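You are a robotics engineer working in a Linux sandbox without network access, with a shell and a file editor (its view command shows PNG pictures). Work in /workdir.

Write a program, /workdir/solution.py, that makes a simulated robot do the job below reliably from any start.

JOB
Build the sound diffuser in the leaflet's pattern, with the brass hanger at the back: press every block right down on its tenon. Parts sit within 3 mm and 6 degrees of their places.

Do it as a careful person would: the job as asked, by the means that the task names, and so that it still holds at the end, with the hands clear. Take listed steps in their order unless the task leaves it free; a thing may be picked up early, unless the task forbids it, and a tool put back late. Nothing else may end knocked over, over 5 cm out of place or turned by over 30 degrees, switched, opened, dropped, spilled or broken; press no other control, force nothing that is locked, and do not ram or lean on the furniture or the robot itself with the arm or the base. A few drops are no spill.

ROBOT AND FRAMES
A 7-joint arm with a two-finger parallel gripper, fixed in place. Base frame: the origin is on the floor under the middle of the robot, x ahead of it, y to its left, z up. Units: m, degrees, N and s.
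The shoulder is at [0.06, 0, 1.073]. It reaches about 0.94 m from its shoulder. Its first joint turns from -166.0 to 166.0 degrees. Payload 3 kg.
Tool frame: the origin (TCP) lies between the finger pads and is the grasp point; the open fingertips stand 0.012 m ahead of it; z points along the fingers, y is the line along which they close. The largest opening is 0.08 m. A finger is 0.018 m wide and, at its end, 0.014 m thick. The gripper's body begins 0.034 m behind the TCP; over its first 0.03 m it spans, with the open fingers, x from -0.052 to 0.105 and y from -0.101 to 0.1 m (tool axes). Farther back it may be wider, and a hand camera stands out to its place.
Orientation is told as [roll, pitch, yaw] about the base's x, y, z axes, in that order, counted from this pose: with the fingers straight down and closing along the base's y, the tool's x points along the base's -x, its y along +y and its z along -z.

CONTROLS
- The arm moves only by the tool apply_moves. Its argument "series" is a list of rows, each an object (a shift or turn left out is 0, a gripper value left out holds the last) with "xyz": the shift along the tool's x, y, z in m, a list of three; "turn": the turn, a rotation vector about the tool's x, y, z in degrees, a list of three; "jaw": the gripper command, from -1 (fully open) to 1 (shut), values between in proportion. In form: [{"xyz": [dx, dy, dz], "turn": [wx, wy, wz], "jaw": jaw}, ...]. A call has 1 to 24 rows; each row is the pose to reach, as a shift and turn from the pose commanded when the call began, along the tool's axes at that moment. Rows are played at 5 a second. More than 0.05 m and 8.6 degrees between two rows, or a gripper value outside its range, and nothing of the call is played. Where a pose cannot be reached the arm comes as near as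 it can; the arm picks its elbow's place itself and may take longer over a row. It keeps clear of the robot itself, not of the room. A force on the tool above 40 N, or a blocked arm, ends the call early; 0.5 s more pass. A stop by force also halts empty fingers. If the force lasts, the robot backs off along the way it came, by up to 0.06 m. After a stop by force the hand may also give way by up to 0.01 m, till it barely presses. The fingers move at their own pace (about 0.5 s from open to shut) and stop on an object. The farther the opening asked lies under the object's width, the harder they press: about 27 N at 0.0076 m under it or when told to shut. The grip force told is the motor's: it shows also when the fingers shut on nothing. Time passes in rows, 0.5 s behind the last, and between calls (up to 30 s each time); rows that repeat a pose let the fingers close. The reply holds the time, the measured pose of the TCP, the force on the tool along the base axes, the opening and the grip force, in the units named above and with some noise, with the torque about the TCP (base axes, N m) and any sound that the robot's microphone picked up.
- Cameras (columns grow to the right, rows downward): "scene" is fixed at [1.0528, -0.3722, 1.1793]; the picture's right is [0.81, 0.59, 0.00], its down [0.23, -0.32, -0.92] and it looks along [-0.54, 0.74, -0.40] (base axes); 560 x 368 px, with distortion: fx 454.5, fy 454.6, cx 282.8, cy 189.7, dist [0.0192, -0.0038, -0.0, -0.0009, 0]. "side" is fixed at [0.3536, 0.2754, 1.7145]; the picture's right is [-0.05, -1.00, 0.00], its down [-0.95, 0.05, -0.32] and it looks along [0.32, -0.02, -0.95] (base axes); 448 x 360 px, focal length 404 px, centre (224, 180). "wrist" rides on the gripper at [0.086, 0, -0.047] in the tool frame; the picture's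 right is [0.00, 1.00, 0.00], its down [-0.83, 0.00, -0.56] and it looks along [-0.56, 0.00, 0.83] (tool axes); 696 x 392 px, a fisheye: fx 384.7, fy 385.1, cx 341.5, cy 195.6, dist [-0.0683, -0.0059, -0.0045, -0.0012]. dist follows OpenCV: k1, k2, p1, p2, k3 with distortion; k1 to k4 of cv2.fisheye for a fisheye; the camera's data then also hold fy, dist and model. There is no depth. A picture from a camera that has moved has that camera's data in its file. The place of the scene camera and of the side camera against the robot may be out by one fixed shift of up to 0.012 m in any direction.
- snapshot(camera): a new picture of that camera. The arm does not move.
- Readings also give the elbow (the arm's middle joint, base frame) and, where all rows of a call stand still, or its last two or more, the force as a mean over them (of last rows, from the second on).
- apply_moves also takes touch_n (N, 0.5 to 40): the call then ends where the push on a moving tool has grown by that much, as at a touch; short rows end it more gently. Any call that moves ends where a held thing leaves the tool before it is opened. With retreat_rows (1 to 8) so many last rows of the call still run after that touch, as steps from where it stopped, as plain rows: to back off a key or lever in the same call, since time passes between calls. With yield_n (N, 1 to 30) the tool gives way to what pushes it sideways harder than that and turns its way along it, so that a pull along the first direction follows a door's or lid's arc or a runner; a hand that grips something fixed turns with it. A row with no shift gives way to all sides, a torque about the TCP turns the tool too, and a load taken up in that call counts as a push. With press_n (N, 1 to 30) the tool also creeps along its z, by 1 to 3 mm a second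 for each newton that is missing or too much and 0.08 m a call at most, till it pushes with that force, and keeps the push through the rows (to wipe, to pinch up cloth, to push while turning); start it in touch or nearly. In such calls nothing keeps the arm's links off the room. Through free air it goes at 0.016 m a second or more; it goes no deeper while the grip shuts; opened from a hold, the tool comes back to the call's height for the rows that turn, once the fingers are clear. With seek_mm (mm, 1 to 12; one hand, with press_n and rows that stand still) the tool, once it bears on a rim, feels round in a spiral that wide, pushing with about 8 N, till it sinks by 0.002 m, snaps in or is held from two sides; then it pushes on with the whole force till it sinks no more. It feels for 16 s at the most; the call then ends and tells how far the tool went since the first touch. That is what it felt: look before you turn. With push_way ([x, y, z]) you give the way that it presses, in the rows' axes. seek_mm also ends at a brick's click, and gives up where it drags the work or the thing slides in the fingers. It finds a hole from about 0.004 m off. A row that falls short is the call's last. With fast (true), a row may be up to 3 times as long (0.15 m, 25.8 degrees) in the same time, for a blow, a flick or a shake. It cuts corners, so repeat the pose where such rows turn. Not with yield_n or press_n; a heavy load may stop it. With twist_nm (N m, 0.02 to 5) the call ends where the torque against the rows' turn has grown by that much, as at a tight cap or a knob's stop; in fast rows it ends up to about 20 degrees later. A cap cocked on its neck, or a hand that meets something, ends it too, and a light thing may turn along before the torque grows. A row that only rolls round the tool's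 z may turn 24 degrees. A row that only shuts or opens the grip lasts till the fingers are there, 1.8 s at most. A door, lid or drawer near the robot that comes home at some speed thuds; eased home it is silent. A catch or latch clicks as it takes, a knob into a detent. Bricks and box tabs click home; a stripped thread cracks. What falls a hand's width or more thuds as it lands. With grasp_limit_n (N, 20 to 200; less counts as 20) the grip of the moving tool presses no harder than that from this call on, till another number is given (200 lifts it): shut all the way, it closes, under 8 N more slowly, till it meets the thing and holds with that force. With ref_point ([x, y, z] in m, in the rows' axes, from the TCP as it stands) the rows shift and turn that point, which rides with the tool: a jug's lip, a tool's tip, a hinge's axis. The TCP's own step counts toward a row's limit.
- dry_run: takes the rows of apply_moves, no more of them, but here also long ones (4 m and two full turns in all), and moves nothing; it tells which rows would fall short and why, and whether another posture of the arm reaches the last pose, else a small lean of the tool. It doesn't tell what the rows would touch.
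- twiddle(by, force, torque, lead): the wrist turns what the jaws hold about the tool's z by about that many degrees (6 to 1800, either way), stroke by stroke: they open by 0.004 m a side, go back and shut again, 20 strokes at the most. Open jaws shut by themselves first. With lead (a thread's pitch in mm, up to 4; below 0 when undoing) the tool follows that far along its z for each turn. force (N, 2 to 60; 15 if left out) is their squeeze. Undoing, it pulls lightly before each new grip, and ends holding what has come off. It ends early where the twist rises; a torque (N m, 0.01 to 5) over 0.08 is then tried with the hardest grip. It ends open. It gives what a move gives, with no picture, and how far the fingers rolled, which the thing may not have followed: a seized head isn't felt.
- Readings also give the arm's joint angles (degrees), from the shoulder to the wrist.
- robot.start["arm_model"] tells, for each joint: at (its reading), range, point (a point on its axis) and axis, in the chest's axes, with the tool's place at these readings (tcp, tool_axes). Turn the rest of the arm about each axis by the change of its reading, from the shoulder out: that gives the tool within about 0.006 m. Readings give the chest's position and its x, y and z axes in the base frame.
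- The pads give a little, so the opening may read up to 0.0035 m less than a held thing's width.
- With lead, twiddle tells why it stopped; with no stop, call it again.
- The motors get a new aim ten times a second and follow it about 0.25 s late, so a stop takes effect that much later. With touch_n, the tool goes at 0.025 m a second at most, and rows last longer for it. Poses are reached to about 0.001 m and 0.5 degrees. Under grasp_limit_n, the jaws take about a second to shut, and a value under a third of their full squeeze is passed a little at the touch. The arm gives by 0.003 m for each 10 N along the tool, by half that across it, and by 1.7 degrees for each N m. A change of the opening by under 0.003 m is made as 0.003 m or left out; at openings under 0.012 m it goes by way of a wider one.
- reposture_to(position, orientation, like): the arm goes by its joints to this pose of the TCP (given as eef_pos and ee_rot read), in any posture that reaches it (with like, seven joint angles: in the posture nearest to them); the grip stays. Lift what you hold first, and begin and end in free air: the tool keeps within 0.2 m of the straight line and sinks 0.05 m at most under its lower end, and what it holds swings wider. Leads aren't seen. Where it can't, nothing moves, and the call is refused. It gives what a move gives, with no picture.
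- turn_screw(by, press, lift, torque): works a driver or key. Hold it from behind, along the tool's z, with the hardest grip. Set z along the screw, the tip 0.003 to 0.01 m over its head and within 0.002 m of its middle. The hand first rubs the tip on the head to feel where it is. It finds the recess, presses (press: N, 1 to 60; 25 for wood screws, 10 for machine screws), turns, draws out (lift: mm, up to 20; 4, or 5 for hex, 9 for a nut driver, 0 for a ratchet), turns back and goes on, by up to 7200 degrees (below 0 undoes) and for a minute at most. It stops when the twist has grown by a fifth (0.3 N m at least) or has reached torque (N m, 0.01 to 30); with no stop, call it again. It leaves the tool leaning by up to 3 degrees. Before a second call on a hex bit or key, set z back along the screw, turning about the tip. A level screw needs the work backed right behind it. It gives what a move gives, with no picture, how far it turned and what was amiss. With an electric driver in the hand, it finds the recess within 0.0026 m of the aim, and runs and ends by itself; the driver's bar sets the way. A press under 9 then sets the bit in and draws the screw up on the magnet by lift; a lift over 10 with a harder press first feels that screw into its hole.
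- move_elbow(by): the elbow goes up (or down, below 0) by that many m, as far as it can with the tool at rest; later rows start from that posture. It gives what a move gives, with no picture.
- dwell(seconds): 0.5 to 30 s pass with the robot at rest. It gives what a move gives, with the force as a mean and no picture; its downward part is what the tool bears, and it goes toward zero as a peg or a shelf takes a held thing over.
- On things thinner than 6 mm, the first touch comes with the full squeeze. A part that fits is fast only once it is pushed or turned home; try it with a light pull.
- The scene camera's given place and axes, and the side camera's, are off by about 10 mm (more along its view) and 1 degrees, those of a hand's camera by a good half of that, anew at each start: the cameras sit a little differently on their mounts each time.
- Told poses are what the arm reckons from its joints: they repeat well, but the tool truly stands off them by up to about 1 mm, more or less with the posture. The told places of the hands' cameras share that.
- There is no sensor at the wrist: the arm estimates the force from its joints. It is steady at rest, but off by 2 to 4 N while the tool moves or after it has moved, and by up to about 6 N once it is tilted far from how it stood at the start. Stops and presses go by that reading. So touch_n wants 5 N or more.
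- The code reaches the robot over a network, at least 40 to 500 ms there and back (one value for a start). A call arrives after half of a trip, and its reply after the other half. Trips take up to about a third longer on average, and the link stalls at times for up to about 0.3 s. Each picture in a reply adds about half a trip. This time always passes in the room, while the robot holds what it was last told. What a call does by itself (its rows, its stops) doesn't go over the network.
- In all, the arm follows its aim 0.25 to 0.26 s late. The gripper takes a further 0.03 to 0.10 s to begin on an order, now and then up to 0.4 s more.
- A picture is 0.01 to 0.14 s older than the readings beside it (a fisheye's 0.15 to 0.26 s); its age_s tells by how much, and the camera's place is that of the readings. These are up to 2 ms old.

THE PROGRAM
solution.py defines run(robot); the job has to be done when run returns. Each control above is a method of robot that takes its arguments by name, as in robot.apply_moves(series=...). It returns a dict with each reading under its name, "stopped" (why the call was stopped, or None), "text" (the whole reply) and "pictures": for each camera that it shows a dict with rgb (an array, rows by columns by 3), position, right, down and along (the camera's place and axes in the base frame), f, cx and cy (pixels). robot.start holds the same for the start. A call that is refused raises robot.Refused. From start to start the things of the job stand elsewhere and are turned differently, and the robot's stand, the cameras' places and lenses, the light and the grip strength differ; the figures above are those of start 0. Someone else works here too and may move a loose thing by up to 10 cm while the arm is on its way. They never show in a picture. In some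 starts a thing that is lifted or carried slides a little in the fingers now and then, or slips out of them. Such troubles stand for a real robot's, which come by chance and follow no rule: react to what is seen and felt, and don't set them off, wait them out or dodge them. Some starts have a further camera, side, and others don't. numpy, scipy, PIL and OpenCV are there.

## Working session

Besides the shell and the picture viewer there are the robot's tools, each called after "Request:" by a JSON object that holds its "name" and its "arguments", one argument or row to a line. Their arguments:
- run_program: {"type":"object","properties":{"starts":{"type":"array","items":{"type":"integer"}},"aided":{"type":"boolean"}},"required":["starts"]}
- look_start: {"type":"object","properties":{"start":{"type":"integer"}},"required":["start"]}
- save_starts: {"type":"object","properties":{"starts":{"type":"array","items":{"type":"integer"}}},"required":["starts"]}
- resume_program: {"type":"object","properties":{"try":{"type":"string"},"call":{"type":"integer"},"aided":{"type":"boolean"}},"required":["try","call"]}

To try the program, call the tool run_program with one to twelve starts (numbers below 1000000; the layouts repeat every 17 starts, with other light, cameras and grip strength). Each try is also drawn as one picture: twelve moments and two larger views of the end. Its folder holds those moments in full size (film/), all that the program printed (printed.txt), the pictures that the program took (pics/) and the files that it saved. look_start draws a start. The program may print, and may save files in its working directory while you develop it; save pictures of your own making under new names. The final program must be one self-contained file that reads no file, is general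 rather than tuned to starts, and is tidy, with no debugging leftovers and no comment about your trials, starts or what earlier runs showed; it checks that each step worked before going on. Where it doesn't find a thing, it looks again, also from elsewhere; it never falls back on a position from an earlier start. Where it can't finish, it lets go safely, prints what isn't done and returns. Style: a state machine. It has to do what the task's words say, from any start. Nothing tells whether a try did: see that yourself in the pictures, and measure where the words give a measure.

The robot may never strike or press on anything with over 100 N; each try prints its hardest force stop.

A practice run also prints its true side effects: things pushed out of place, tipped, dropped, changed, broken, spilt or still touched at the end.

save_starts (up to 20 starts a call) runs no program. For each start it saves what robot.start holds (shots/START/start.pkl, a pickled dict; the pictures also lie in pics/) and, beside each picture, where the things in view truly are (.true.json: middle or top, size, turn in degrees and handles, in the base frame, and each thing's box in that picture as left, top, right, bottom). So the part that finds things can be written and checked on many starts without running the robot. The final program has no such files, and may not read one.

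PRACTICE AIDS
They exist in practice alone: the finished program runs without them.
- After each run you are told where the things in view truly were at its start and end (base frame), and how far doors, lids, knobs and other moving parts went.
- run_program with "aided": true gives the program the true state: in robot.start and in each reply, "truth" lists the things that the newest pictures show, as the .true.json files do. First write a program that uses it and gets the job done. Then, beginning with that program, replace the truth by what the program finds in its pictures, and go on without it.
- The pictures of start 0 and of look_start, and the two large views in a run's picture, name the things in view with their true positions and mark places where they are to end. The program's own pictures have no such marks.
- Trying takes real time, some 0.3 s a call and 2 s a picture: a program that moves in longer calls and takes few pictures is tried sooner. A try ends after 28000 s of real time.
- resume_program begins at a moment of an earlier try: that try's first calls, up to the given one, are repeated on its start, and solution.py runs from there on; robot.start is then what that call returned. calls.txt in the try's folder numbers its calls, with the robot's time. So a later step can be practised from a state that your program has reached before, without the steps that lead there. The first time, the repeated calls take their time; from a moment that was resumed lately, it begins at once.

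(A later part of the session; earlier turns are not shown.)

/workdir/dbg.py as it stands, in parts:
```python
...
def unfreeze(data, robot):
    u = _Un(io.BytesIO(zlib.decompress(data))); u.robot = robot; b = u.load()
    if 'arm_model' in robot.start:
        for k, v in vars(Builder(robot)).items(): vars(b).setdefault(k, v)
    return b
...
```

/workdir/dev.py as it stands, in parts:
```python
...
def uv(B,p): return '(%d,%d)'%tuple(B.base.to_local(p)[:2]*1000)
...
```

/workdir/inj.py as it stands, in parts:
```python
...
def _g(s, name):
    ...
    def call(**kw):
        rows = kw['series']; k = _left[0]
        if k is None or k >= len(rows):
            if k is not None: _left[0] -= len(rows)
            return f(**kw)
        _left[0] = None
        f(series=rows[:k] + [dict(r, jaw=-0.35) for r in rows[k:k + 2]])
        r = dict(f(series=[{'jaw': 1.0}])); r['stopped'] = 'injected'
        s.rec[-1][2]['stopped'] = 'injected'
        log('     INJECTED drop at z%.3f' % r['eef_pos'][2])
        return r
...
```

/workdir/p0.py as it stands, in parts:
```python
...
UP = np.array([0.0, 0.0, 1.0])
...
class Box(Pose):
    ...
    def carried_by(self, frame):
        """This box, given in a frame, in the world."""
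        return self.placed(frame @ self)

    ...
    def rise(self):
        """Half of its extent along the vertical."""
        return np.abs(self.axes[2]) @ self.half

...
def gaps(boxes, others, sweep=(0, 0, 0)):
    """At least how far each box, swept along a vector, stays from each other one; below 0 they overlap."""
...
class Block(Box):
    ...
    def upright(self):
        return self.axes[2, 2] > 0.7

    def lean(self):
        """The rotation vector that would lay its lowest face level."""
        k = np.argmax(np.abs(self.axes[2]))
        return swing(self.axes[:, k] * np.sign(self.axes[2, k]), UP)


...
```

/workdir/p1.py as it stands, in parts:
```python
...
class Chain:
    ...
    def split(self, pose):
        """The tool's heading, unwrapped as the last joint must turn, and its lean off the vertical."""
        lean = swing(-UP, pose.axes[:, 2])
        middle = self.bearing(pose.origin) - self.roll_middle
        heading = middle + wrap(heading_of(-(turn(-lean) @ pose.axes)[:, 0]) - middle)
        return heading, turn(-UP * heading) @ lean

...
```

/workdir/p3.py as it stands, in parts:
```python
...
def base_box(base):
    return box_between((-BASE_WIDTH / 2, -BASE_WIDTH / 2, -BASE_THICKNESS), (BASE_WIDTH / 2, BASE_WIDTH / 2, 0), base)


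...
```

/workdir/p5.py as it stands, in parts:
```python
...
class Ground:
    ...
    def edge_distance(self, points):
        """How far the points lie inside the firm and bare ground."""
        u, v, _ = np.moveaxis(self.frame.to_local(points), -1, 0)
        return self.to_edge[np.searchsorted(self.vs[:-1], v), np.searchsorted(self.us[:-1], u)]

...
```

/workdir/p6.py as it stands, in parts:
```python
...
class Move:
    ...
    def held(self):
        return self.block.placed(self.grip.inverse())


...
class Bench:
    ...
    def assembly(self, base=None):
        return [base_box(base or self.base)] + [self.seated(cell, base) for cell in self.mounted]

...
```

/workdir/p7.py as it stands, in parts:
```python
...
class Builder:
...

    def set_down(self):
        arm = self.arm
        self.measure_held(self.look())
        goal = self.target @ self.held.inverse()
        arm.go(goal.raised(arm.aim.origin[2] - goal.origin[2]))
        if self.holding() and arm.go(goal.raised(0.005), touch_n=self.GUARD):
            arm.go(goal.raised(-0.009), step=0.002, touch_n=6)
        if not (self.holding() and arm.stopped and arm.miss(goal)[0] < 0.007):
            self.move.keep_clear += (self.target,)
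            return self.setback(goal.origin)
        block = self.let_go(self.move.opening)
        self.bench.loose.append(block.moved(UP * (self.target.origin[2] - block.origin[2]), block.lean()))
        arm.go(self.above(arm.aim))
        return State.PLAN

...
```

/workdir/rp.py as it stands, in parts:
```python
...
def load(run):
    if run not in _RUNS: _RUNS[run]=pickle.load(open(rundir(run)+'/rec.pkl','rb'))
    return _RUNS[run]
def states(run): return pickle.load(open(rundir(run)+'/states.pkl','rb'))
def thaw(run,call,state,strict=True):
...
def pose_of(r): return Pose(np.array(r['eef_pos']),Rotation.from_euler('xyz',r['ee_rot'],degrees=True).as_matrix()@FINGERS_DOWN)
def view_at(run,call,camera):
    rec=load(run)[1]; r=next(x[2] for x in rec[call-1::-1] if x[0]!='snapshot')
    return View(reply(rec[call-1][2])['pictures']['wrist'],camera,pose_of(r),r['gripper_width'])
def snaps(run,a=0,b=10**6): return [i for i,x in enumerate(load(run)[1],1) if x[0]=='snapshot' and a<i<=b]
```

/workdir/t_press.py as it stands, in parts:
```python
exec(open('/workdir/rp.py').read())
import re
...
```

Request:
{"name": "run_program", "arguments": {
  "starts": [0,1,2,3,4,6,9,11,12,15],
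  "aided": true
}}

```text
start 0: the program ran to its end; ended at 987 s after 455 calls; force stops 0; side effects: diffuser block4 on the floor; picture: runs/017_start0/film.png
truly, at the start (base frame, m): orange block middle [0.538, 0.558, 0.8], turned -49.0 degrees; teal block middle [0.827, 0.156, 0.775], turned -44.0 degrees; cream block middle [0.48, 0.39, 0.788], turned -48.0 degrees; black block middle [0.771, 0.211, 0.763], turned -43.0 degrees; black block middle [0.825, 0.045, 0.763], turned -47.0 degrees; cream block middle [0.425, 0.445, 0.788], turned -42.0 degrees; orange block middle [0.426, 0.556, 0.8], turned -46.0 degrees; teal block middle [0.828, 0.268, 0.775], turned -41.0 degrees; cream block middle [0.537, 0.446, 0.788], turned -45.0 degrees; black block middle [0.882, 0.101, 0.763], turned -49.0 degrees; teal block middle [0.37, 0.5, 0.775], turned -44.0 degrees; orange block middle [0.77, 0.1, 0.8], turned -48.0 degrees; teal block middle [0.593, 0.503, 0.775], turned -43.0 degrees; orange block middle [0.715, 0.155, 0.8], turned -47.0 degrees; black block middle [0.883, 0.213, 0.763], turned -42.0 degrees; cream block middle [0.482, 0.501, 0.788], turned -46.0 degrees
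truly, at the end (base frame, m): orange block middle [0.538, 0.558, 0.8], turned -49.0 degrees; teal block middle [0.591, 0.153, 0.767], turned -45.0 degrees; cream block middle [0.48, 0.39, 0.788], turned -48.0 degrees; black block middle [0.62, 0.396, 0.781], turned -45.0 degrees; black block middle [0.278, -0.875, 0.015], turned -10.0 degrees; cream block middle [0.425, 0.445, 0.788], turned -42.0 degrees; orange block middle [0.426, 0.557, 0.8], turned -46.0 degrees; teal block middle [0.35, 0.633, 0.767], turned -105.0 degrees; cream block middle [0.537, 0.446, 0.788], turned -45.0 degrees; black block middle [0.62, 0.328, 0.781], turned -45.0 degrees; teal block middle [0.37, 0.5, 0.775], turned -44.0 degrees; orange block middle [0.314, 0.567, 0.792], turned -45.0 degrees; teal block middle [0.593, 0.503, 0.775], turned -43.0 degrees; orange block middle [0.236, 0.547, 0.792], turned -15.0 degrees; black block middle [0.756, 0.328, 0.781], turned -44.0 degrees; cream block middle [0.482, 0.501, 0.788], turned -46.0 degrees
Stopped, as no block of the next step can be found and taken up. Not mounted: orange at row 1, column 1; teal at row 1, column 2; cream at row 1, column 3; cream at row 2, column 2; orange at row 2, column 3; teal at row 2, column 4; cream at row 3, column 1; teal at row 3, column 3; orange at row 3, column 4; teal at row 4, column 1; orange at row 4, column 2; black at row 4, column 3; cream at row 4, column 4.
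mounted 3 setbacks 8 grasps 11 calls 455 real 1301

start 1: the program ran to its end; ended at 1689 s after 840 calls; force stops 0; side effects: none; picture: runs/017_start1/film.png
truly, at the start (base frame, m): orange block middle [0.494, 0.591, 0.77], turned 115.0 degrees; teal block middle [0.791, 0.192, 0.775], turned -44.0 degrees; cream block middle [0.445, 0.425, 0.788], turned -48.0 degrees; black block middle [0.736, 0.247, 0.763], turned -43.0 degrees; black block middle [0.764, 0.06, 0.763], turned 22.0 degrees; cream block middle [0.39, 0.48, 0.788], turned -42.0 degrees; orange block middle [0.391, 0.592, 0.8], turned -46.0 degrees; teal block middle [0.793, 0.303, 0.775], turned -41.0 degrees; cream block middle [0.501, 0.482, 0.788], turned -45.0 degrees; black block middle [0.846, 0.136, 0.763], turned -49.0 degrees; teal block middle [0.319, 0.51, 0.77], turned -129.0 degrees; orange block middle [0.735, 0.135, 0.8], turned -48.0 degrees; teal block middle [0.558, 0.538, 0.775], turned -43.0 degrees; orange block middle [0.68, 0.19, 0.8], turned -47.0 degrees; black block middle [0.848, 0.248, 0.763], turned -42.0 degrees; cream block middle [0.446, 0.523, 0.77], turned 94.0 degrees
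truly, at the end (base frame, m): orange block middle [0.653, 0.366, 0.819], turned -135.0 degrees; teal block middle [0.517, 0.365, 0.794], turned 45.0 degrees; cream block middle [0.551, 0.399, 0.806], turned -135.0 degrees; black block middle [0.585, 0.298, 0.781], turned 45.0 degrees; black block middle [0.585, 0.365, 0.781], turned -45.0 degrees; cream block middle [0.687, 0.4, 0.806], turned -135.0 degrees; orange block middle [0.619, 0.467, 0.819], turned -45.0 degrees; teal block middle [0.653, 0.433, 0.794], turned -45.0 degrees; cream block middle [0.619, 0.264, 0.806], turned -45.0 degrees; black block middle [0.585, 0.433, 0.781], turned 45.0 degrees; teal block middle [0.619, 0.332, 0.794], turned -45.0 degrees; orange block middle [0.551, 0.331, 0.819], turned -44.0 degrees; teal block middle [0.687, 0.332, 0.794], turned 45.0 degrees; orange block middle [0.653, 0.298, 0.819], turned -45.0 degrees; black block middle [0.721, 0.366, 0.781], turned -45.0 degrees; cream block middle [0.619, 0.399, 0.806], turned -136.0 degrees
The diffuser is built: all 16 blocks are pressed home.
mounted 16 setbacks 10 grasps 38 calls 840 real 1817

start 2: the program ran to its end; ended at 1973 s after 961 calls; force stops 0; side effects: diffuser block12 was dropped, not set down; diffuser block7 was dropped, not set down; diffuser block13 was dropped, not set down; picture: runs/017_start2/film.png
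truly, at the start (base frame, m): orange block middle [0.479, 0.585, 0.77], turned -33.0 degrees; teal block middle [0.756, 0.156, 0.775], turned -44.0 degrees; cream block middle [0.409, 0.39, 0.788], turned -48.0 degrees; black block middle [0.684, 0.213, 0.763], turned -60.0 degrees; black block middle [0.754, 0.045, 0.763], turned -47.0 degrees; cream block middle [0.354, 0.445, 0.788], turned -42.0 degrees; orange block middle [0.36, 0.572, 0.77], turned 25.0 degrees; teal block middle [0.757, 0.268, 0.775], turned -41.0 degrees; cream block middle [0.466, 0.446, 0.788], turned -45.0 degrees; black block middle [0.82, 0.109, 0.763], turned -87.0 degrees; teal block middle [0.282, 0.474, 0.77], turned 68.0 degrees; orange block middle [0.699, 0.1, 0.8], turned -48.0 degrees; teal block middle [0.513, 0.493, 0.77], turned -148.0 degrees; orange block middle [0.644, 0.155, 0.8], turned -47.0 degrees; black block middle [0.812, 0.213, 0.763], turned -42.0 degrees; cream block middle [0.41, 0.482, 0.77], turned 54.0 degrees
truly, at the end (base frame, m): orange block middle [0.617, 0.262, 0.819], turned -135.0 degrees; teal block middle [0.482, 0.33, 0.794], turned -45.0 degrees; cream block middle [0.651, 0.364, 0.806], turned -45.0 degrees; black block middle [0.549, 0.262, 0.781], turned -45.0 degrees; black block middle [0.549, 0.398, 0.781], turned -44.0 degrees; cream block middle [0.583, 0.228, 0.806], turned -45.0 degrees; orange block middle [0.516, 0.296, 0.819], turned 45.0 degrees; teal block middle [0.617, 0.398, 0.794], turned 135.0 degrees; cream block middle [0.515, 0.364, 0.806], turned -45.0 degrees; black block middle [0.685, 0.33, 0.781], turned -135.0 degrees; teal block middle [0.583, 0.296, 0.794], turned -135.0 degrees; orange block middle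 [0.583, 0.432, 0.819], turned -45.0 degrees; teal block middle [0.651, 0.296, 0.794], turned -45.0 degrees; orange block middle [0.617, 0.33, 0.819], turned -135.0 degrees; black block middle [0.549, 0.33, 0.781], turned -45.0 degrees; cream block middle [0.583, 0.364, 0.806], turned -135.0 degrees
The diffuser is built: all 16 blocks are pressed home.
mounted 16 setbacks 14 grasps 41 calls 961 real 2069

start 3: the program ran to its end; ended at 1442 s after 645 calls; force stops 0; side effects: none; picture: runs/017_start3/film.png
truly, at the start (base frame, m): orange block middle [0.538, 0.487, 0.8], turned -49.0 degrees; teal block middle [0.827, 0.086, 0.775], turned -44.0 degrees; cream block middle [0.48, 0.319, 0.788], turned -48.0 degrees; black block middle [0.771, 0.141, 0.763], turned -43.0 degrees; black block middle [0.815, -0.032, 0.763], turned 87.0 degrees; cream block middle [0.425, 0.374, 0.788], turned -42.0 degrees; orange block middle [0.416, 0.493, 0.77], turned 137.0 degrees; teal block middle [0.828, 0.197, 0.775], turned -41.0 degrees; cream block middle [0.537, 0.375, 0.788], turned -45.0 degrees; black block middle [0.89, 0.046, 0.763], turned -53.0 degrees; teal block middle [0.35, 0.398, 0.77], turned -36.0 degrees; orange block middle [0.77, 0.029, 0.8], turned -48.0 degrees; teal block middle [0.593, 0.432, 0.775], turned -43.0 degrees; orange block middle [0.715, 0.084, 0.8], turned -47.0 degrees; black block middle [0.883, 0.142, 0.763], turned -42.0 degrees; cream block middle [0.482, 0.431, 0.788], turned -46.0 degrees
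truly, at the end (base frame, m): orange block middle [0.587, 0.225, 0.819], turned -45.0 degrees; teal block middle [0.553, 0.259, 0.794], turned -135.0 degrees; cream block middle [0.587, 0.293, 0.806], turned -45.0 degrees; black block middle [0.621, 0.327, 0.781], turned -45.0 degrees; black block middle [0.621, 0.259, 0.781], turned 44.0 degrees; cream block middle [0.655, 0.157, 0.806], turned -45.0 degrees; orange block middle [0.689, 0.259, 0.819], turned -45.0 degrees; teal block middle [0.689, 0.327, 0.794], turned -45.0 degrees; cream block middle [0.723, 0.293, 0.806], turned -45.0 degrees; black block middle [0.621, 0.191, 0.781], turned -44.0 degrees; teal block middle [0.655, 0.225, 0.794], turned -135.0 degrees; orange block middle [0.655, 0.361, 0.819], turned -135.0 degrees; teal block middle [0.723, 0.225, 0.794], turned 135.0 degrees; orange block middle [0.689, 0.191, 0.819], turned -45.0 degrees; black block middle [0.757, 0.259, 0.781], turned 45.0 degrees; cream block middle [0.655, 0.293, 0.806], turned 45.0 degrees
The diffuser is built: all 16 blocks are pressed home.
mounted 16 setbacks 3 grasps 29 calls 645 real 1560

start 4: the program ran to its end; ended at 1610 s after 833 calls; force stops 0; side effects: diffuser block15 on the floor; picture: runs/017_start4/film.png
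truly, at the start (base frame, m): orange block middle [0.361, 0.523, 0.8], turned -49.0 degrees; teal block middle [0.65, 0.121, 0.775], turned -44.0 degrees; cream block middle [0.303, 0.354, 0.788], turned -48.0 degrees; black block middle [0.612, 0.182, 0.763], turned 142.0 degrees; black block middle [0.648, 0.009, 0.763], turned -47.0 degrees; cream block middle [0.248, 0.409, 0.788], turned -42.0 degrees; orange block middle [0.25, 0.521, 0.8], turned -46.0 degrees; teal block middle [0.651, 0.233, 0.775], turned -41.0 degrees; cream block middle [0.36, 0.411, 0.788], turned -45.0 degrees; black block middle [0.705, 0.066, 0.763], turned -49.0 degrees; teal block middle [0.182, 0.443, 0.77], turned -69.0 degrees; orange block middle [0.593, 0.064, 0.8], turned -48.0 degrees; teal block middle [0.462, 0.485, 0.77], turned 99.0 degrees; orange block middle [0.538, 0.119, 0.8], turned -47.0 degrees; black block middle [0.706, 0.177, 0.763], turned -42.0 degrees; cream block middle [0.296, 0.455, 0.77], turned 129.0 degrees
truly, at the end (base frame, m): orange block middle [0.696, 0.187, 0.8], turned -45.0 degrees; teal block middle [0.512, 0.36, 0.794], turned -45.0 degrees; cream block middle [0.546, 0.326, 0.806], turned -135.0 degrees; black block middle [0.444, 0.36, 0.781], turned 135.0 degrees; black block middle [0.444, 0.224, 0.781], turned -45.0 degrees; cream block middle [0.478, 0.191, 0.806], turned -45.0 degrees; orange block middle [0.25, 0.521, 0.8], turned -46.0 degrees; teal block middle [0.546, 0.258, 0.794], turned -45.0 degrees; cream block middle [0.41, 0.326, 0.806], turned 45.0 degrees; black block middle [0.58, 0.292, 0.781], turned -45.0 degrees; teal block middle [0.376, 0.292, 0.794], turned -135.0 degrees; orange block middle [0.292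, 0.673, 0.792], turned 15.0 degrees; teal block middle [0.478, 0.258, 0.794], turned 135.0 degrees; orange block middle [0.788, 0.038, 0.792], turned -45.0 degrees; black block middle [0.444, 0.292, 0.781], turned -46.0 degrees; cream block middle [0.962, -0.674, 0.04], turned -17.0 degrees
Stopped, as no block of the next step can be found and taken up. Not mounted: orange at row 1, column 1; cream at row 2, column 2; orange at row 2, column 3; orange at row 3, column 4; orange at row 4, column 2.
mounted 11 setbacks 7 grasps 26 calls 833 real 1934

start 6: the program ran to its end; ended at 2844 s after 1209 calls; force stops 0; side effects: none; picture: runs/017_start6/film.png
truly, at the start (base frame, m): orange block middle [0.467, 0.487, 0.8], turned -49.0 degrees; teal block middle [0.756, 0.086, 0.775], turned -44.0 degrees; cream block middle [0.409, 0.319, 0.788], turned -48.0 degrees; black block middle [0.701, 0.141, 0.763], turned -43.0 degrees; black block middle [0.754, -0.026, 0.763], turned -47.0 degrees; cream block middle [0.354, 0.374, 0.788], turned -42.0 degrees; orange block middle [0.356, 0.486, 0.8], turned -46.0 degrees; teal block middle [0.756, 0.224, 0.77], turned -1.0 degrees; cream block middle [0.466, 0.375, 0.788], turned -45.0 degrees; black block middle [0.811, 0.03, 0.763], turned -49.0 degrees; teal block middle [0.299, 0.429, 0.775], turned -44.0 degrees; orange block middle [0.699, 0.029, 0.8], turned -48.0 degrees; teal block middle [0.523, 0.432, 0.775], turned -43.0 degrees; orange block middle [0.644, 0.084, 0.8], turned -47.0 degrees; black block middle [0.812, 0.142, 0.763], turned -42.0 degrees; cream block middle [0.402, 0.425, 0.77], turned 30.0 degrees
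truly, at the end (base frame, m): orange block middle [0.585, 0.36, 0.819], turned -45.0 degrees; teal block middle [0.619, 0.325, 0.794], turned 45.0 degrees; cream block middle [0.517, 0.292, 0.806], turned -135.0 degrees; black block middle [0.551, 0.326, 0.781], turned -45.0 degrees; black block middle [0.55, 0.19, 0.781], turned 135.0 degrees; cream block middle [0.584, 0.156, 0.806], turned -45.0 degrees; orange block middle [0.516, 0.224, 0.819], turned -45.0 degrees; teal block middle [0.584, 0.224, 0.794], turned 45.0 degrees; cream block middle [0.652, 0.291, 0.806], turned -135.0 degrees; black block middle [0.686, 0.257, 0.781], turned -45.0 degrees; teal block middle [0.652, 0.223, 0.794], turned -135.0 degrees; orange block middle [0.618, 0.19, 0.819], turned -45.0 degrees; teal block middle [0.482, 0.258, 0.794], turned -45.0 degrees; orange block middle [0.757, -0.008, 0.8], turned -164.0 degrees; black block middle [0.55, 0.258, 0.781], turned -45.0 degrees; cream block middle [0.584, 0.292, 0.806], turned -135.0 degrees
Stopped, as too many setbacks. Not mounted: orange at row 2, column 3.
mounted 15 setbacks 31 grasps 47 calls 1209 real 3695

start 9: the program ran to its end; ended at 1406 s after 754 calls; force stops 0; side effects: none; picture: runs/017_start9/film.png
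truly, at the start (base frame, m): orange block middle [0.479, 0.64, 0.77], turned 30.0 degrees; teal block middle [0.756, 0.227, 0.775], turned -44.0 degrees; cream block middle [0.409, 0.46, 0.788], turned -48.0 degrees; black block middle [0.701, 0.282, 0.763], turned -43.0 degrees; black block middle [0.754, 0.115, 0.763], turned -47.0 degrees; cream block middle [0.354, 0.515, 0.788], turned -42.0 degrees; orange block middle [0.368, 0.653, 0.77], turned -103.0 degrees; teal block middle [0.765, 0.368, 0.77], turned 133.0 degrees; cream block middle [0.484, 0.515, 0.77], turned -100.0 degrees; black block middle [0.824, 0.2, 0.763], turned 118.0 degrees; teal block middle [0.299, 0.571, 0.775], turned -44.0 degrees; orange block middle [0.699, 0.17, 0.8], turned -48.0 degrees; teal block middle [0.549, 0.582, 0.77], turned -14.0 degrees; orange block middle [0.644, 0.226, 0.8], turned -47.0 degrees; black block middle [0.812, 0.284, 0.763], turned -42.0 degrees; cream block middle [0.411, 0.572, 0.788], turned -46.0 degrees
truly, at the end (base frame, m): orange block middle [0.617, 0.399, 0.819], turned -135.0 degrees; teal block middle [0.617, 0.467, 0.794], turned -45.0 degrees; cream block middle [0.583, 0.298, 0.806], turned -44.0 degrees; black block middle [0.55, 0.331, 0.781], turned -45.0 degrees; black block middle [0.55, 0.467, 0.781], turned -135.0 degrees; cream block middle [0.516, 0.433, 0.806], turned -46.0 degrees; orange block middle [0.617, 0.331, 0.819], turned 135.0 degrees; teal block middle [0.651, 0.365, 0.794], turned -135.0 degrees; cream block middle [0.651, 0.433, 0.806], turned -45.0 degrees; black block middle [0.55, 0.399, 0.781], turned 44.0 degrees; teal block middle [0.482, 0.399, 0.794], turned -45.0 degrees; orange block middle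 [0.583, 0.501, 0.819], turned -45.0 degrees; teal block middle [0.583, 0.365, 0.794], turned -45.0 degrees; orange block middle [0.516, 0.365, 0.819], turned -45.0 degrees; black block middle [0.685, 0.399, 0.781], turned -135.0 degrees; cream block middle [0.583, 0.433, 0.806], turned -45.0 degrees
The diffuser is built: all 16 blocks are pressed home.
mounted 16 setbacks 6 grasps 34 calls 754 real 1577

start 11: the program ran to its end; ended at 1506 s after 738 calls; force stops 2, the hardest at 40 N; side effects: none; picture: runs/017_start11/film.png
truly, at the start (base frame, m): orange block middle [0.432, 0.523, 0.8], turned -49.0 degrees; teal block middle [0.721, 0.121, 0.775], turned -44.0 degrees; cream block middle [0.374, 0.354, 0.788], turned -48.0 degrees; black block middle [0.665, 0.176, 0.763], turned -43.0 degrees; black block middle [0.719, 0.009, 0.763], turned -47.0 degrees; cream block middle [0.319, 0.409, 0.788], turned -42.0 degrees; orange block middle [0.342, 0.547, 0.77], turned 160.0 degrees; teal block middle [0.722, 0.233, 0.775], turned -41.0 degrees; cream block middle [0.431, 0.411, 0.788], turned -45.0 degrees; black block middle [0.776, 0.066, 0.763], turned -49.0 degrees; teal block middle [0.242, 0.453, 0.77], turned 149.0 degrees; orange block middle [0.664, 0.064, 0.8], turned -48.0 degrees; teal block middle [0.561, 0.51, 0.767], turned 31.0 degrees; orange block middle [0.609, 0.119, 0.8], turned -47.0 degrees; black block middle [0.777, 0.177, 0.763], turned -42.0 degrees; cream block middle [0.375, 0.466, 0.788], turned -46.0 degrees
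truly, at the end (base frame, m): orange block middle [0.549, 0.395, 0.819], turned -45.0 degrees; teal block middle [0.616, 0.259, 0.794], turned 45.0 degrees; cream block middle [0.548, 0.192, 0.806], turned -45.0 degrees; black block middle [0.515, 0.362, 0.781], turned -45.0 degrees; black block middle [0.514, 0.226, 0.781], turned -135.0 degrees; cream block middle [0.481, 0.328, 0.806], turned -45.0 degrees; orange block middle [0.582, 0.226, 0.819], turned -45.0 degrees; teal block middle [0.583, 0.361, 0.794], turned -45.0 degrees; cream block middle [0.616, 0.327, 0.806], turned -45.0 degrees; black block middle [0.65, 0.293, 0.781], turned -45.0 degrees; teal block middle [0.447, 0.294, 0.794], turned -45.0 degrees; orange block middle [0.582, 0.293, 0.819], turned -45.0 degrees; teal block middle [0.548, 0.26, 0.794], turned -135.0 degrees; orange block middle [0.48, 0.26, 0.819], turned -45.0 degrees; black block middle [0.514, 0.294, 0.781], turned -46.0 degrees; cream block middle [0.549, 0.328, 0.806], turned -45.0 degrees
The diffuser is built: all 16 blocks are pressed home.
mounted 16 setbacks 24 grasps 30 calls 738 real 1615

start 12: the program ran to its end; ended at 1708 s after 767 calls; force stops 0; side effects: none; picture: runs/017_start12/film.png
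truly, at the start (base frame, m): orange block middle [0.467, 0.487, 0.8], turned -49.0 degrees; teal block middle [0.758, 0.107, 0.77], turned 138.0 degrees; cream block middle [0.409, 0.319, 0.788], turned -48.0 degrees; black block middle [0.701, 0.141, 0.763], turned -43.0 degrees; black block middle [0.754, -0.026, 0.763], turned -47.0 degrees; cream block middle [0.354, 0.374, 0.788], turned -42.0 degrees; orange block middle [0.375, 0.501, 0.77], turned -114.0 degrees; teal block middle [0.757, 0.197, 0.775], turned -41.0 degrees; cream block middle [0.466, 0.375, 0.788], turned -45.0 degrees; black block middle [0.811, 0.03, 0.763], turned -49.0 degrees; teal block middle [0.283, 0.404, 0.77], turned -169.0 degrees; orange block middle [0.699, 0.029, 0.8], turned -48.0 degrees; teal block middle [0.511, 0.426, 0.77], turned -99.0 degrees; orange block middle [0.644, 0.084, 0.8], turned -47.0 degrees; black block middle [0.812, 0.142, 0.763], turned -42.0 degrees; cream block middle [0.411, 0.431, 0.788], turned -46.0 degrees
truly, at the end (base frame, m): orange block middle [0.619, 0.191, 0.819], turned -45.0 degrees; teal block middle [0.653, 0.225, 0.794], turned -135.0 degrees; cream block middle [0.653, 0.293, 0.806], turned -45.0 degrees; black block middle [0.551, 0.191, 0.781], turned -45.0 degrees; black block middle [0.551, 0.327, 0.781], turned -45.0 degrees; cream block middle [0.585, 0.293, 0.806], turned -135.0 degrees; orange block middle [0.619, 0.259, 0.819], turned -45.0 degrees; teal block middle [0.619, 0.327, 0.794], turned -45.0 degrees; cream block middle [0.517, 0.293, 0.806], turned -45.0 degrees; black block middle [0.687, 0.259, 0.781], turned 135.0 degrees; teal block middle [0.483, 0.259, 0.794], turned -45.0 degrees; orange block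 middle [0.517, 0.225, 0.819], turned -45.0 degrees; teal block middle [0.585, 0.225, 0.794], turned -135.0 degrees; orange block middle [0.585, 0.361, 0.819], turned -45.0 degrees; black block middle [0.551, 0.259, 0.781], turned -46.0 degrees; cream block middle [0.585, 0.157, 0.806], turned -45.0 degrees
The diffuser is built: all 16 blocks are pressed home.
mounted 16 setbacks 5 grasps 35 calls 767 real 1794

start 15: the program ran to its end; ended at 402 s after 200 calls; force stops 0; side effects: none; picture: runs/017_start15/film.png
truly, at the start (base frame, m): orange block middle [0.432, 0.523, 0.8], turned -49.0 degrees; teal block middle [0.721, 0.121, 0.775], turned -44.0 degrees; cream block middle [0.374, 0.354, 0.788], turned -48.0 degrees; black block middle [0.665, 0.176, 0.763], turned -43.0 degrees; black block middle [0.719, 0.009, 0.763], turned -47.0 degrees; cream block middle [0.319, 0.409, 0.788], turned -42.0 degrees; orange block middle [0.32, 0.521, 0.8], turned -46.0 degrees; teal block middle [0.722, 0.233, 0.775], turned -41.0 degrees; cream block middle [0.431, 0.411, 0.788], turned -45.0 degrees; black block middle [0.776, 0.066, 0.763], turned -49.0 degrees; teal block middle [0.234, 0.435, 0.77], turned -93.0 degrees; orange block middle [0.664, 0.064, 0.8], turned -48.0 degrees; teal block middle [0.487, 0.467, 0.775], turned -43.0 degrees; orange block middle [0.609, 0.119, 0.8], turned -47.0 degrees; black block middle [0.777, 0.177, 0.763], turned -42.0 degrees; cream block middle [0.375, 0.466, 0.788], turned -46.0 degrees
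truly, at the end (base frame, m): orange block middle [0.432, 0.523, 0.8], turned -49.0 degrees; teal block middle [0.721, 0.121, 0.775], turned -44.0 degrees; cream block middle [0.374, 0.354, 0.788], turned -48.0 degrees; black block middle [0.514, 0.226, 0.781], turned -135.0 degrees; black block middle [0.514, 0.361, 0.781], turned -45.0 degrees; cream block middle [0.319, 0.409, 0.788], turned -42.0 degrees; orange block middle [0.32, 0.521, 0.8], turned -46.0 degrees; teal block middle [0.752, -0.068, 0.767], turned -45.0 degrees; cream block middle [0.431, 0.411, 0.788], turned -45.0 degrees; black block middle [0.643, 0.29, 0.79], turned 119.0 degrees; teal block middle [0.234, 0.435, 0.77], turned -94.0 degrees; orange block middle [0.664, 0.064, 0.8], turned -48.0 degrees; teal block middle [0.487, 0.467, 0.775], turned -43.0 degrees; orange block middle [0.351, 0.676, 0.792], turned -45.0 degrees; black block middle [0.514, 0.293, 0.781], turned -46.0 degrees; cream block middle [0.376, 0.466, 0.788], turned -46.0 degrees
Stopped, as no block of the next step can be found and taken up. Not mounted: orange at row 1, column 1; teal at row 1, column 2; cream at row 1, column 3; black at row 1, column 4; cream at row 2, column 2; orange at row 2, column 3; teal at row 2, column 4; cream at row 3, column 1; teal at row 3, column 3; orange at row 3, column 4; teal at row 4, column 1; orange at row 4, column 2; cream at row 4, column 4.
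mounted 3 setbacks 4 grasps 6 calls 200 real 519
```

```bash
cd /workdir; python3 rep.py 017 0 | grep -v "ins stops"; for s in 0 1 2 3 4 6 9 11 12 15; do echo "== $s: $(grep -c INJECTED runs/017_start$s/log.txt) inj; $(grep SETBACK runs/017_start$s/log.txt | awk '{print $5}' | sort | uniq -c | tr '\n' ' ' | tr -s ' ')"; done; grep -n "INJECTED\|left the tool\|thud" runs/017_start2/log.txt | cut -c1-150; grep -n "return self.setback" solution.py | cut -c1-90
```

```text
== 017_start0 cam [-1.0 0.4 0.8] [0.5 -0.0 0.5] cast [0.26 -0.42
  B-11 ! B-11 ! B-11 ! B-11 ! B-11 ! B-11 ! pa:o pa:t-12 B pa:o B ! pa:t pr:b-24 B pa:o pr:b-25 B !
== 017_start1 cam [1.5 -3.5 6.6] [-0.0 -0.4 -0.3] cast [0.22 -0.
  B-11 pa:t ! pa:t pa:o ! pa:o pa:b ! B ! pa:t ! pa:t B-12 B-12 pa:c pr:b_ pr:b_55 B T T T pa:c pr:t_ ! pr:t_ pr:t_45 ! pr:t_45 T C C C pr:c_ ! pr:c_ pr:c_35 ! C O O pr:o_31 O ! O pr:o_ pr:o_45 O
== 017_start11 cam [1.6 -1.1 10.8] [-0.3 0.1 0.1] cast [0.28 -0.4
  B B-11 ! pa:b_32 pa:t B pa:o ! B pr:b_ pr:b_54 ! ! ! ! ! ! ! ! ! ! ! ! ! ! ! ! ! ! ! ! B T pr:t_50 T pa:o T ! T-12 pr:t_10 pr:t_45 T C C C C O O O ! pr:o_45 O pr:o_24 O
== 017_start12 cam [-2.2 2.0 2.5] [-0.2 0.5 -0.2] cast [0.32 -0.5
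  B ! B-11 pa:t B pa:o B B pa:o ! pa:o pr:b_ pr:b_-45 B T pr:t_53 T pr:t_45 T pa:o pa:c ! pr:t_24 pr:t_45 T C C C ! C ! pa:c C C O O O pr:o_ pr:o_45 O
== 017_start15 cam [2.4 -0.1 -9.1] [-0.2 -0.1 -0.3] cast [0.27 -0
  B ! B-12 pa:t ! B pa:o ! B !
== 017_start2 cam [3.0 -5.1 5.5] [0.0 0.3 0.2] cast [0.27 -0.43 
  B-12 pa:t ! pa:t B pa:o ! pa:t24 ! pa:o ! pa:o_20 ! B pa:t24 ! pa:t24 ! pa:t24 ! pa:t11 B T ! pa:t_10 ! T pr:t_-44 pr:t_-24 T ! T11 pr:t_11 pr:t_-35 T ! pa:t-8 ! pa:o T pr:t_12 pr:t_45 T C C C pr:c_ pr:c_45 C O pr:o_ pr:o_35 O pr:o_ pr:o_44 O pr:o_ pr:o_45 ! O
== 017_start3 cam [1.4 4.6 1.7] [-0.1 0.1 0.1] cast [0.24 -0.41 
  pa:o B ! pa:b B pa:o pa:t B pa:t pr:b-25 B pr:b-25 B T T pa:o T-11 ! T-11 pr:t_-10 ! pr:t_54 T C C C C O O O pr:o_45 O
== 017_start4 cam [0.9 -5.3 10.0] [-0.0 0.2 -0.0] cast [0.20 -0.
  B B-11 ! B ! pa:t B pa:o B pa:o B T T pa:c pa:o pa:c_11 ! pr:t_-24 ! pa:c11 pr:t_-25 T11 pa:c pr:t_25 pr:t_-25 pr:t11 T C C C ! C pr:c_ ! pa:c_ !
== 017_start6 cam [-4.8 2.2 9.0] [0.6 1.0 0.0] cast [0.22 -0.36 
  B B B-11 ! pa:c pa:b-7 ! pa:o ! pa:o_ pa:t24 B pa:t_ pr:b_54 B T T-12 pa:o T pr:t_ ! pr:t_ pr:t_-35 ! T C C C pr:c_ pr:c_34 C O O O pr:o_-45 pr:o_44 O ! ! O ! ! O ! ! O ! ! O ! ! O ! ! O ! ! O ! ! pr:o pr:o11 O ! ! O ! ! O ! ! pr:o O ! ! O ! !
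== 017_start9 cam [1.5 -0.3 -2.2] [0.8 0.4 0.7] cast [0.22 -0.42
  B-12 pa:t11 B ! pa:b13 B B-12 ! B ! B pa:o B T T11 pr:t_-25 T pr:t_ pr:t_-35 T C C C pr:c_24 pr:c_-35 ! pr:c_ pr:c_-35 C O O pr:o_-35 ! pr:o_-24 O pr:o_ pr:o_45 O ! O
== 0: 1 inj;  6 approach1722 1 carry1772 1 plan1696 
== 1: 9 inj;  1 approach1722 2 carry1760 7 carry1772 
== 2: 7 inj;  3 approach1722 2 approach1728 8 carry1772 1 grasp1746 
== 3: 2 inj;  2 carry1772 1 grasp1750 
== 4: 3 inj;  3 approach1728 3 carry1772 1 grasp1750 
== 6: 5 inj;  5 carry1772 26 insert1818 
== 9: 5 inj;  5 carry1772 1 grasp1750 
== 11: 2 inj;  1 carry1760 23 carry1772 
== 12: 5 inj;  5 carry1772 
== 15: 3 inj;  3 carry1772 1 plan1696 
45:     call 118 apply_moves {} z0.9594 F [-0.1 -1.5 1.4] w0.0538  heard: thud
46:     INJECTED drop at z0.959
61:     INJECTED drop at z0.959
69:     INJECTED drop at z0.894
88:     INJECTED drop at z0.826
132:     INJECTED drop at z0.927
171:     call 412 apply_moves {} z0.9257 F [0.4 -1.1 1.2] w0.0548  heard: thud
172:     INJECTED drop at z0.926
207:     call 492 apply_moves {} z0.9257 F [-0.2 0.4 0.7] w0.0548  heard: thud
208:     INJECTED drop at z0.926
406:     call 914 apply_moves {} z0.8771 F [-0.5 -0.7 2.1] w0.0000 stopped in row 7: the held thing left the tool; the commanded pose is now the measu
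1696:        return self.setback()
1722:            return self.setback(block.origin)
1728:            return self.setback(block.origin)
1732:                return self.setback(other.origin)
1746:            return self.setback(move.block.origin)
1750:            return self.setback(move.block.origin)
1760:            return self.setback(self.arm.pose.origin)
1772:            return self.setback(self.arm.pose.origin)
1784:            return self.setback(goal.origin)
1797:                return self.setback(arm.pose.origin)
1808:            return self.setback(goal.origin)
1818:            return self.setback(goal.origin)
1843:        return self.setback(top)
1856:            return self.setback(bench.base.origin)
```

```bash
cd /workdir; sed -n 2,14p runs/017_start0/log.txt | cut -c1-200; echo ...; grep -B7 -A8 INJECTED runs/017_start0/log.txt | cut -c1-200; echo; grep -n -m1 -B12 -A9 "SETBACK 3 " runs/017_start11/log.txt | cut -c1-200;  grep -n -B5 -A12 "SETBACK 22 " runs/017_start11/log.txt | cut -c1-200
```

```text
SURVEY>PLAN #26 111s q[16 102 -9 58] lacking [] o[166 -80 34] c[-166 -0 23] t[166 80 10] c[-166 -80 22] b[166 0 -3] o[244 -80 35] c[-244 -80 22] o[-244 80 35] c[-244 -0 22] t[-166 80 10] o[-322 -0 35]
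PLAN>APPROACH #26 7s q[16 102 -9 58] MOUNT black [323 -80 -2] h132 p-11 cost0.3
    NO ROUTE
    NO ROUTE
    NO ROUTE
    SETBACK 1 at line approach1722
APPROACH>SEARCH #26 6s q[16 102 -9 58] 
SEARCH>PLAN #38 31s q[2 63 -3 72] lacking [] o[166 -80 34] c[-166 -0 23] t[166 80 10] c[-166 -80 22] b[166 0 -3] o[244 -80 35] c[-244 -80 22] o[-244 80 35] c[-244 -0 22] t[-166 80 10] o[-322 -0 35] b[
PLAN>APPROACH #38 3s q[2 63 -3 72] MOUNT black [323 -80 -2] h132 p-11 cost0.3
    NO ROUTE
    NO ROUTE
    NO ROUTE
    SETBACK 2 at line approach1722
...
SET_DOWN>PLAN #172 9s q[3 89 -2 52] 
PLAN>APPROACH #172 2s q[3 89 -2 52] MOUNT black [322 -80 -2] h132 p0 cost0.0
APPROACH>GRASP #175 4s q[2 66 -2 62] 
GRASP>CARRY #179 8s q[2 62 -3 53] 
    hand [0.3 0.1 1.6] d[-0.1 0.1 0.0] rot[-0.1 -1.9 0.4] ev0.71
     call 182 apply_moves {} z0.9135 F [-0.4 -1.2 -0.1] w0.0538  heard: thud
     call 183 apply_moves {} z0.9139 F [-2.3 0.3 1.0] w0.0000  heard: thud, thud
     INJECTED drop at z0.914
    SETBACK 7 at line carry1772
CARRY>SEARCH #183 13s q[-10 102 6 51] 
SEARCH>PLAN #271 348s q[13 107 -5 61] lacking ['black'] c[-166 -0 23] c[-166 -80 22] c[-244 -80 22] o[-244 80 35] c[-244 -0 22] t[-166 80 10] o[-322 -0 35] t[244 0 9] b[244 81 -3] t[-322 -81 10] b[323
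PLAN>APPROACH #271 2s q[13 107 -5 61] PARK teal [244 0 9] h136 p0 cost0.0
APPROACH>GRASP #274 17s q[10 58 -9 66] 
GRASP>CARRY #278 6s q[9 54 -10 58] 
    hand [0.7 0.2 1.2] d[0.8 0.2 -1.3] rot[-0.2 -0.4 0.2] ev0.75
CARRY>SET_DOWN #281 8s q[10 127 -10 28] to None [80 -170 1]

75-APPROACH>GRASP #196 6s q[-1 91 1 51] 
76-GRASP>CARRY #200 7s q[-1 89 1 40] 
77-    hand [-0.5 0.4 4.0] d[-0.0 0.4 -0.6] rot[-0.2 -0.5 0.1] ev0.63
78-CARRY>SET_DOWN #205 27s q[-1 79 2 49] to None [460 -130 -4]
79-    hand [-0.8 0.3 3.7] d[-0.2 -0.1 -0.3] rot[0.0 -0.6 -0.0] ev0.65
80-     call 209 apply_moves {'touch_n': 6} z0.7667 F [-0.2 -0.5 1.6] w0.0448 stopped in row 4: touch
81-SET_DOWN>PLAN #211 14s q[-2 81 3 55] 
82-PLAN>APPROACH #211 2s q[-2 81 3 55] PREPARE black_ [460 -130 -4] h-105 p54 cost2.1
83-APPROACH>GRASP #215 5s q[20 72 40 74] 
84-GRASP>CARRY #220 7s q[10 68 50 68] 
85-    hand [-8.0 0.2 18.2] d[0.4 0.2 -0.5] rot[0.3 -0.0 0.1] ev0.73
86-    NO ROUTE
87:    SETBACK 3 at line carry1772
88-CARRY>CARRY #222 6s q[10 72 50 69] to None [460 -130 -11]
89-    hand [-8.0 0.2 18.3] d[0.0 0.0 0.1] rot[-0.0 0.2 -0.0] ev0.73
90-    NO ROUTE
91-    SETBACK 4 at line carry1772
92-CARRY>CARRY #224 5s q[10 72 50 69] to None [460 -130 -11]
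93-    hand [-7.9 0.2 18.6] d[0.1 -0.0 0.3] rot[-0.0 0.7 0.0] ev0.73
94-    NO ROUTE
95-    SETBACK 5 at line carry1772
96-CARRY>CARRY #226 6s q[10 72 50 69] to None [460 -130 -11]
158-    NO ROUTE
159-    SETBACK 21 at line carry1772
160-CARRY>CARRY #258 6s q[10 72 50 69] to None [460 -130 -11]
161-    hand [-8.0 0.4 18.2] d[-0.1 -0.0 -0.3] rot[0.0 -0.7 0.0] ev0.72
162-    NO ROUTE
163:    SETBACK 22 at line carry1772
164-CARRY>CARRY #260 5s q[10 72 50 69] to None [460 -130 -11]
165-    hand [-8.0 0.4 18.0] d[-0.0 -0.0 -0.2] rot[0.0 -0.4 0.0] ev0.72
166-CARRY>SET_DOWN #265 16s q[20 96 37 26] to None [460 -130 -11]
167-    hand [-7.8 0.5 18.6] d[0.3 0.1 0.6] rot[0.0 0.8 -0.1] ev0.71
168-     call 269 apply_moves {'touch_n': 6} z0.7653 F [-0.7 0.4 1.5] w0.0445 stopped in row 6: touch
169-SET_DOWN>PLAN #271 10s q[20 99 35 32] 
170-PLAN>APPROACH #271 0s q[20 99 35 32] MOUNT black [460 -131 -11] h44 p0 cost0.0
171-APPROACH>GRASP #274 4s q[-2 81 2 55] 
172-GRASP>CARRY #278 7s q[-2 78 2 46] 
173-    hand [-0.5 0.5 2.4] d[-0.7 0.5 0.4] rot[-0.2 2.9 -0.3] ev0.63
174-CARRY>INSERT #281 12s q[10 138 -4 25] to (3, 2) [24 -72 15]
175-    hand [-0.4 0.5 2.1] d[0.1 -0.0 -0.3] rot[-0.2 -1.2 -0.1] ev0.57
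```

```bash
cd /workdir; cat > t_drop.py <<'E'
exec(open('/workdir/rp.py').read())
_ECHO=False
class R: start={}
for d in sorted(sum([glob.glob(f'/workdir/runs/{p}_*') for p in sys.argv[1:]],[])):
    run=d.split('/')[-1]; start,rec=pickle.load(open(d+'/rec.pkl','rb')); S=pickle.load(open(d+'/states.pkl','rb'))
    for k,(n,name,data) in enumerate(S[:-2]):
        if name in('carry','insert','set_down') and S[k+1][1]=='search':
            b=unfreeze(data,R); end=S[k+1][0]; r=[x[2] for x in rec[n:end] if x[0]=='apply_moves'][-1]
            if r['gripper_width']>.04: continue
            a=unfreeze(S[k+2][2],R); B=b.bench; blk=b.held.carried_by(pose_of(r))
            new=[x for x in a.bench.loose if all(np.linalg.norm(x.origin-y.origin)>.012 or x.colour!=y.colour for y in B.loose)]
            mine=[x for x in new if x.colour==blk.colour]
            m=min(mine,key=lambda x:np.linalg.norm(x.origin-blk.origin)) if mine else None
            under=[x.colour[0] for x in B.loose+B.assembly()[1:] if gaps([blk],[x],-UP*.3)[0,0]<0]+['B']*int(gaps([blk],[base_box(B.base)],-UP*.3)[0,0]<0)
            print(run[:14].ljust(14),str(end).rjust(4),'inj' if r['stopped']=='injected' else 'nat',blk.colour.ljust(6),uv(B,blk.origin).ljust(12),'h%3d'%((blk.origin[2]-blk.rise()-.748)*1000),'edge%3d'%(B.ground.edge_distance(blk.origin)*1000),''.join(under).ljust(4),
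              'LOST' if m is None else 'moved%3d %s lean%d z%d'%(np.linalg.norm((m.origin-blk.origin)[:2])*1000,'up ' if m.upright() else 'lie',np.linalg.norm(m.lean()),(m.origin[2]-m.rise()-.748)*1000),'others',len(new)-(m is not None))
E
OMP_NUM_THREADS=1 python3 t_drop.py 014 015 017
```

```text
014_start13     192 nat cream  (320,59)     h105 edge201      moved  2 up  lean0 z0 others 0
014_start13     327 nat teal   (469,60)     h 31 edge 64      moved 31 lie lean0 z-9 others 0
014_start16      46 nat black  (72,72)      h 51 edge137 B    moved  1 up  lean9 z20 others 0
014_start16     227 nat teal   (82,-37)     h 87 edge175 B    moved 61 up  lean0 z0 others 0
014_start16     401 nat cream  (-209,6)     h136 edge217 c    moved 35 up  lean0 z0 others 0
014_start5      187 nat orange (229,-60)    h 38 edge152      moved  1 up  lean0 z1 others 0
014_start5      247 nat teal   (-427,41)    h 33 edge 72      moved  8 up  lean0 z-7 others 0
014_start5      444 nat cream  (-223,-68)   h138 edge145      moved103 lie lean5 z-6 others 0
014_start8      341 nat cream  (-87,-23)    h116 edge187 B    moved 61 up  lean0 z0 others 0
015_start121     85 nat black  (77,71)      h 66 edge127 B    moved 58 up  lean0 z0 others 0
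015_start121    176 nat teal   (243,-1)     h 40 edge164      moved  6 up  lean0 z-1 others 0
015_start129    107 nat teal   (184,103)    h 68 edge110      moved  4 up  lean0 z0 others 0
015_start129    144 nat black  (244,80)     h 39 edge156      moved  3 up  lean0 z-1 others 0
015_start129    223 nat teal   (113,18)     h146 edge187 B    moved127 lie lean0 z0 others 0
015_start129    519 nat cream  (-250,25)    h 80 edge201      moved 41 lie lean0 z0 others 0
015_start129    642 nat orange (-219,-99)   h 38 edge114      moved  3 up  lean0 z0 others 0
015_start129    683 nat orange (-259,99)    h 39 edge132      moved  5 lie lean0 z-1 others 0
017_start0      183 inj black  (-23,-24)    h148 edge187 B    LOST others 0
017_start1       63 inj teal   (301,-28)    h140 edge171 b    moved 57 up  lean0 z54 others 0
017_start1      102 inj orange (-449,-140)  h119 edge 53      moved106 lie lean7 z-8 others 1
017_start1      155 inj black  (-72,25)     h 85 edge165 B    moved 65 lie lean0 z0 others 0
017_start1      178 inj teal   (252,-20)    h 40 edge183      moved 26 up  lean0 z0 others 0
017_start1      430 inj teal   (-289,-169)  h 49 edge 45      moved 41 lie lean0 z0 others 0
017_start1      466 inj teal   (-289,-170)  h 41 edge 45      moved  0 lie lean0 z-8 others 0
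017_start1      594 inj cream  (-234,-9)    h 79 edge202      moved  1 lie lean0 z0 others 0
017_start1      634 inj cream  (230,-58)    h 38 edge152      moved  2 up  lean0 z0 others 0
017_start1      744 inj orange (-242,-47)   h157 edge164      moved 68 up  lean0 z0 others 0
017_start11      71 inj black  (-72,24)     h146 edge179 B    moved 87 lie lean32 z17 others 0
017_start11     158 inj orange (330,-40)    h 39 edge168      moved  1 up  lean0 z0 others 0
017_start11     386 nat teal   (243,1)      h 59 edge198      moved  7 up  lean0 z-1 others 0
017_start11     633 nat orange (166,-50)    h136 edge160      moved 80 lie lean0 z-1 others 0
017_start12      40 inj black  (178,-9)     h149 edge201 bt   moved 62 lie lean0 z0 others 0
017_start12     179 inj orange (134,-35)    h140 edge175      moved 10 up  lean0 z0 others 0
017_start12     407 inj cream  (329,-88)    h 37 edge125      moved  1 up  lean0 z0 others 0
017_start12     530 inj cream  (-165,-80)   h136 edge133      moved  1 up  lean0 z0 others 0
017_start12     558 inj cream  (24,73)      h116 edge122 B    moved  2 up  lean0 z19 others 0
017_start15      42 inj black  (72,72)      h 66 edge137 B    moved  7 up  lean21 z17 others 0
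017_start15      85 inj teal   (399,-109)   h 74 edge 99      moved  2 up  lean0 z-8 others 0
017_start15     133 inj orange (-409,131)   h 40 edge 91      moved  0 up  lean0 z-8 others 0
017_start2      119 inj orange (167,-79)    h131 edge133      moved  1 up  lean0 z1 others 0
017_start2      157 inj orange (-180,-112)  h130 edge103 c    moved144 lie lean5 z-8 others 0
017_start2      181 inj orange (-393,-125)  h118 edge 75      moved 60 lie lean11 z-7 others 0
017_start2      228 inj teal   (233,14)     h 40 edge152      moved 17 up  lean0 z0 others 0
017_start2      313 inj teal   (163,-100)   h148 edge114      moved123 lie lean0 z-7 others 1
017_start2      413 inj teal   (117,7)      h147 edge187 B    moved 60 up  lean0 z0 others 0
017_start2      493 inj teal   (280,-64)    h147 edge148 o    moved 18 up  lean0 z0 others 0
017_start2      914 nat orange (-276,-83)   h 39 edge126      moved  7 up  lean0 z1 others 0
017_start3       56 inj black  (-23,-21)    h 65 edge191 B    moved  2 up  lean0 z17 others 0
017_start3      380 inj teal   (-404,-123)  h 59 edge 74      moved  8 lie lean0 z-8 others 0
017_start4       70 inj black  (321,-79)    h147 edge137      moved  9 up  lean0 z0 others 0
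017_start4      308 inj cream  (318,-104)   h139 edge114      LOST others 0
017_start4      431 inj teal   (-316,-102)  h 62 edge106      moved 11 lie lean0 z0 others 1
017_start6       91 inj black  (-71,23)     h 86 edge160 B    moved  1 up  lean7 z17 others 1
017_start6      135 inj black  (291,-87)    h149 edge126      moved108 lie lean30 z15 others 0
017_start6      160 inj orange (321,-106)   h149 edge106      moved 79 lie lean0 z104 others 1
017_start6      418 inj teal   (273,72)     h 68 edge173      moved  5 lie lean0 z-1 others 0
017_start6      463 inj teal   (187,-33)    h146 edge179      moved149 up  lean0 z-8 others 0
017_start9       83 inj black  (22,-16)     h107 edge194 B    moved 26 up  lean17 z17 others 0
017_start9      164 inj black  (252,-3)     h146 edge206      moved 42 up  lean0 z0 others 0
017_start9      476 inj cream  (412,-147)   h 38 edge 56      moved 50 lie lean0 z-8 others 0
017_start9      610 inj orange (-372,-33)   h 38 edge126      moved 49 lie lean0 z0 others 0
017_start9      713 inj orange (-126,27)    h167 edge179      moved 46 up  lean0 z0 others 0
```

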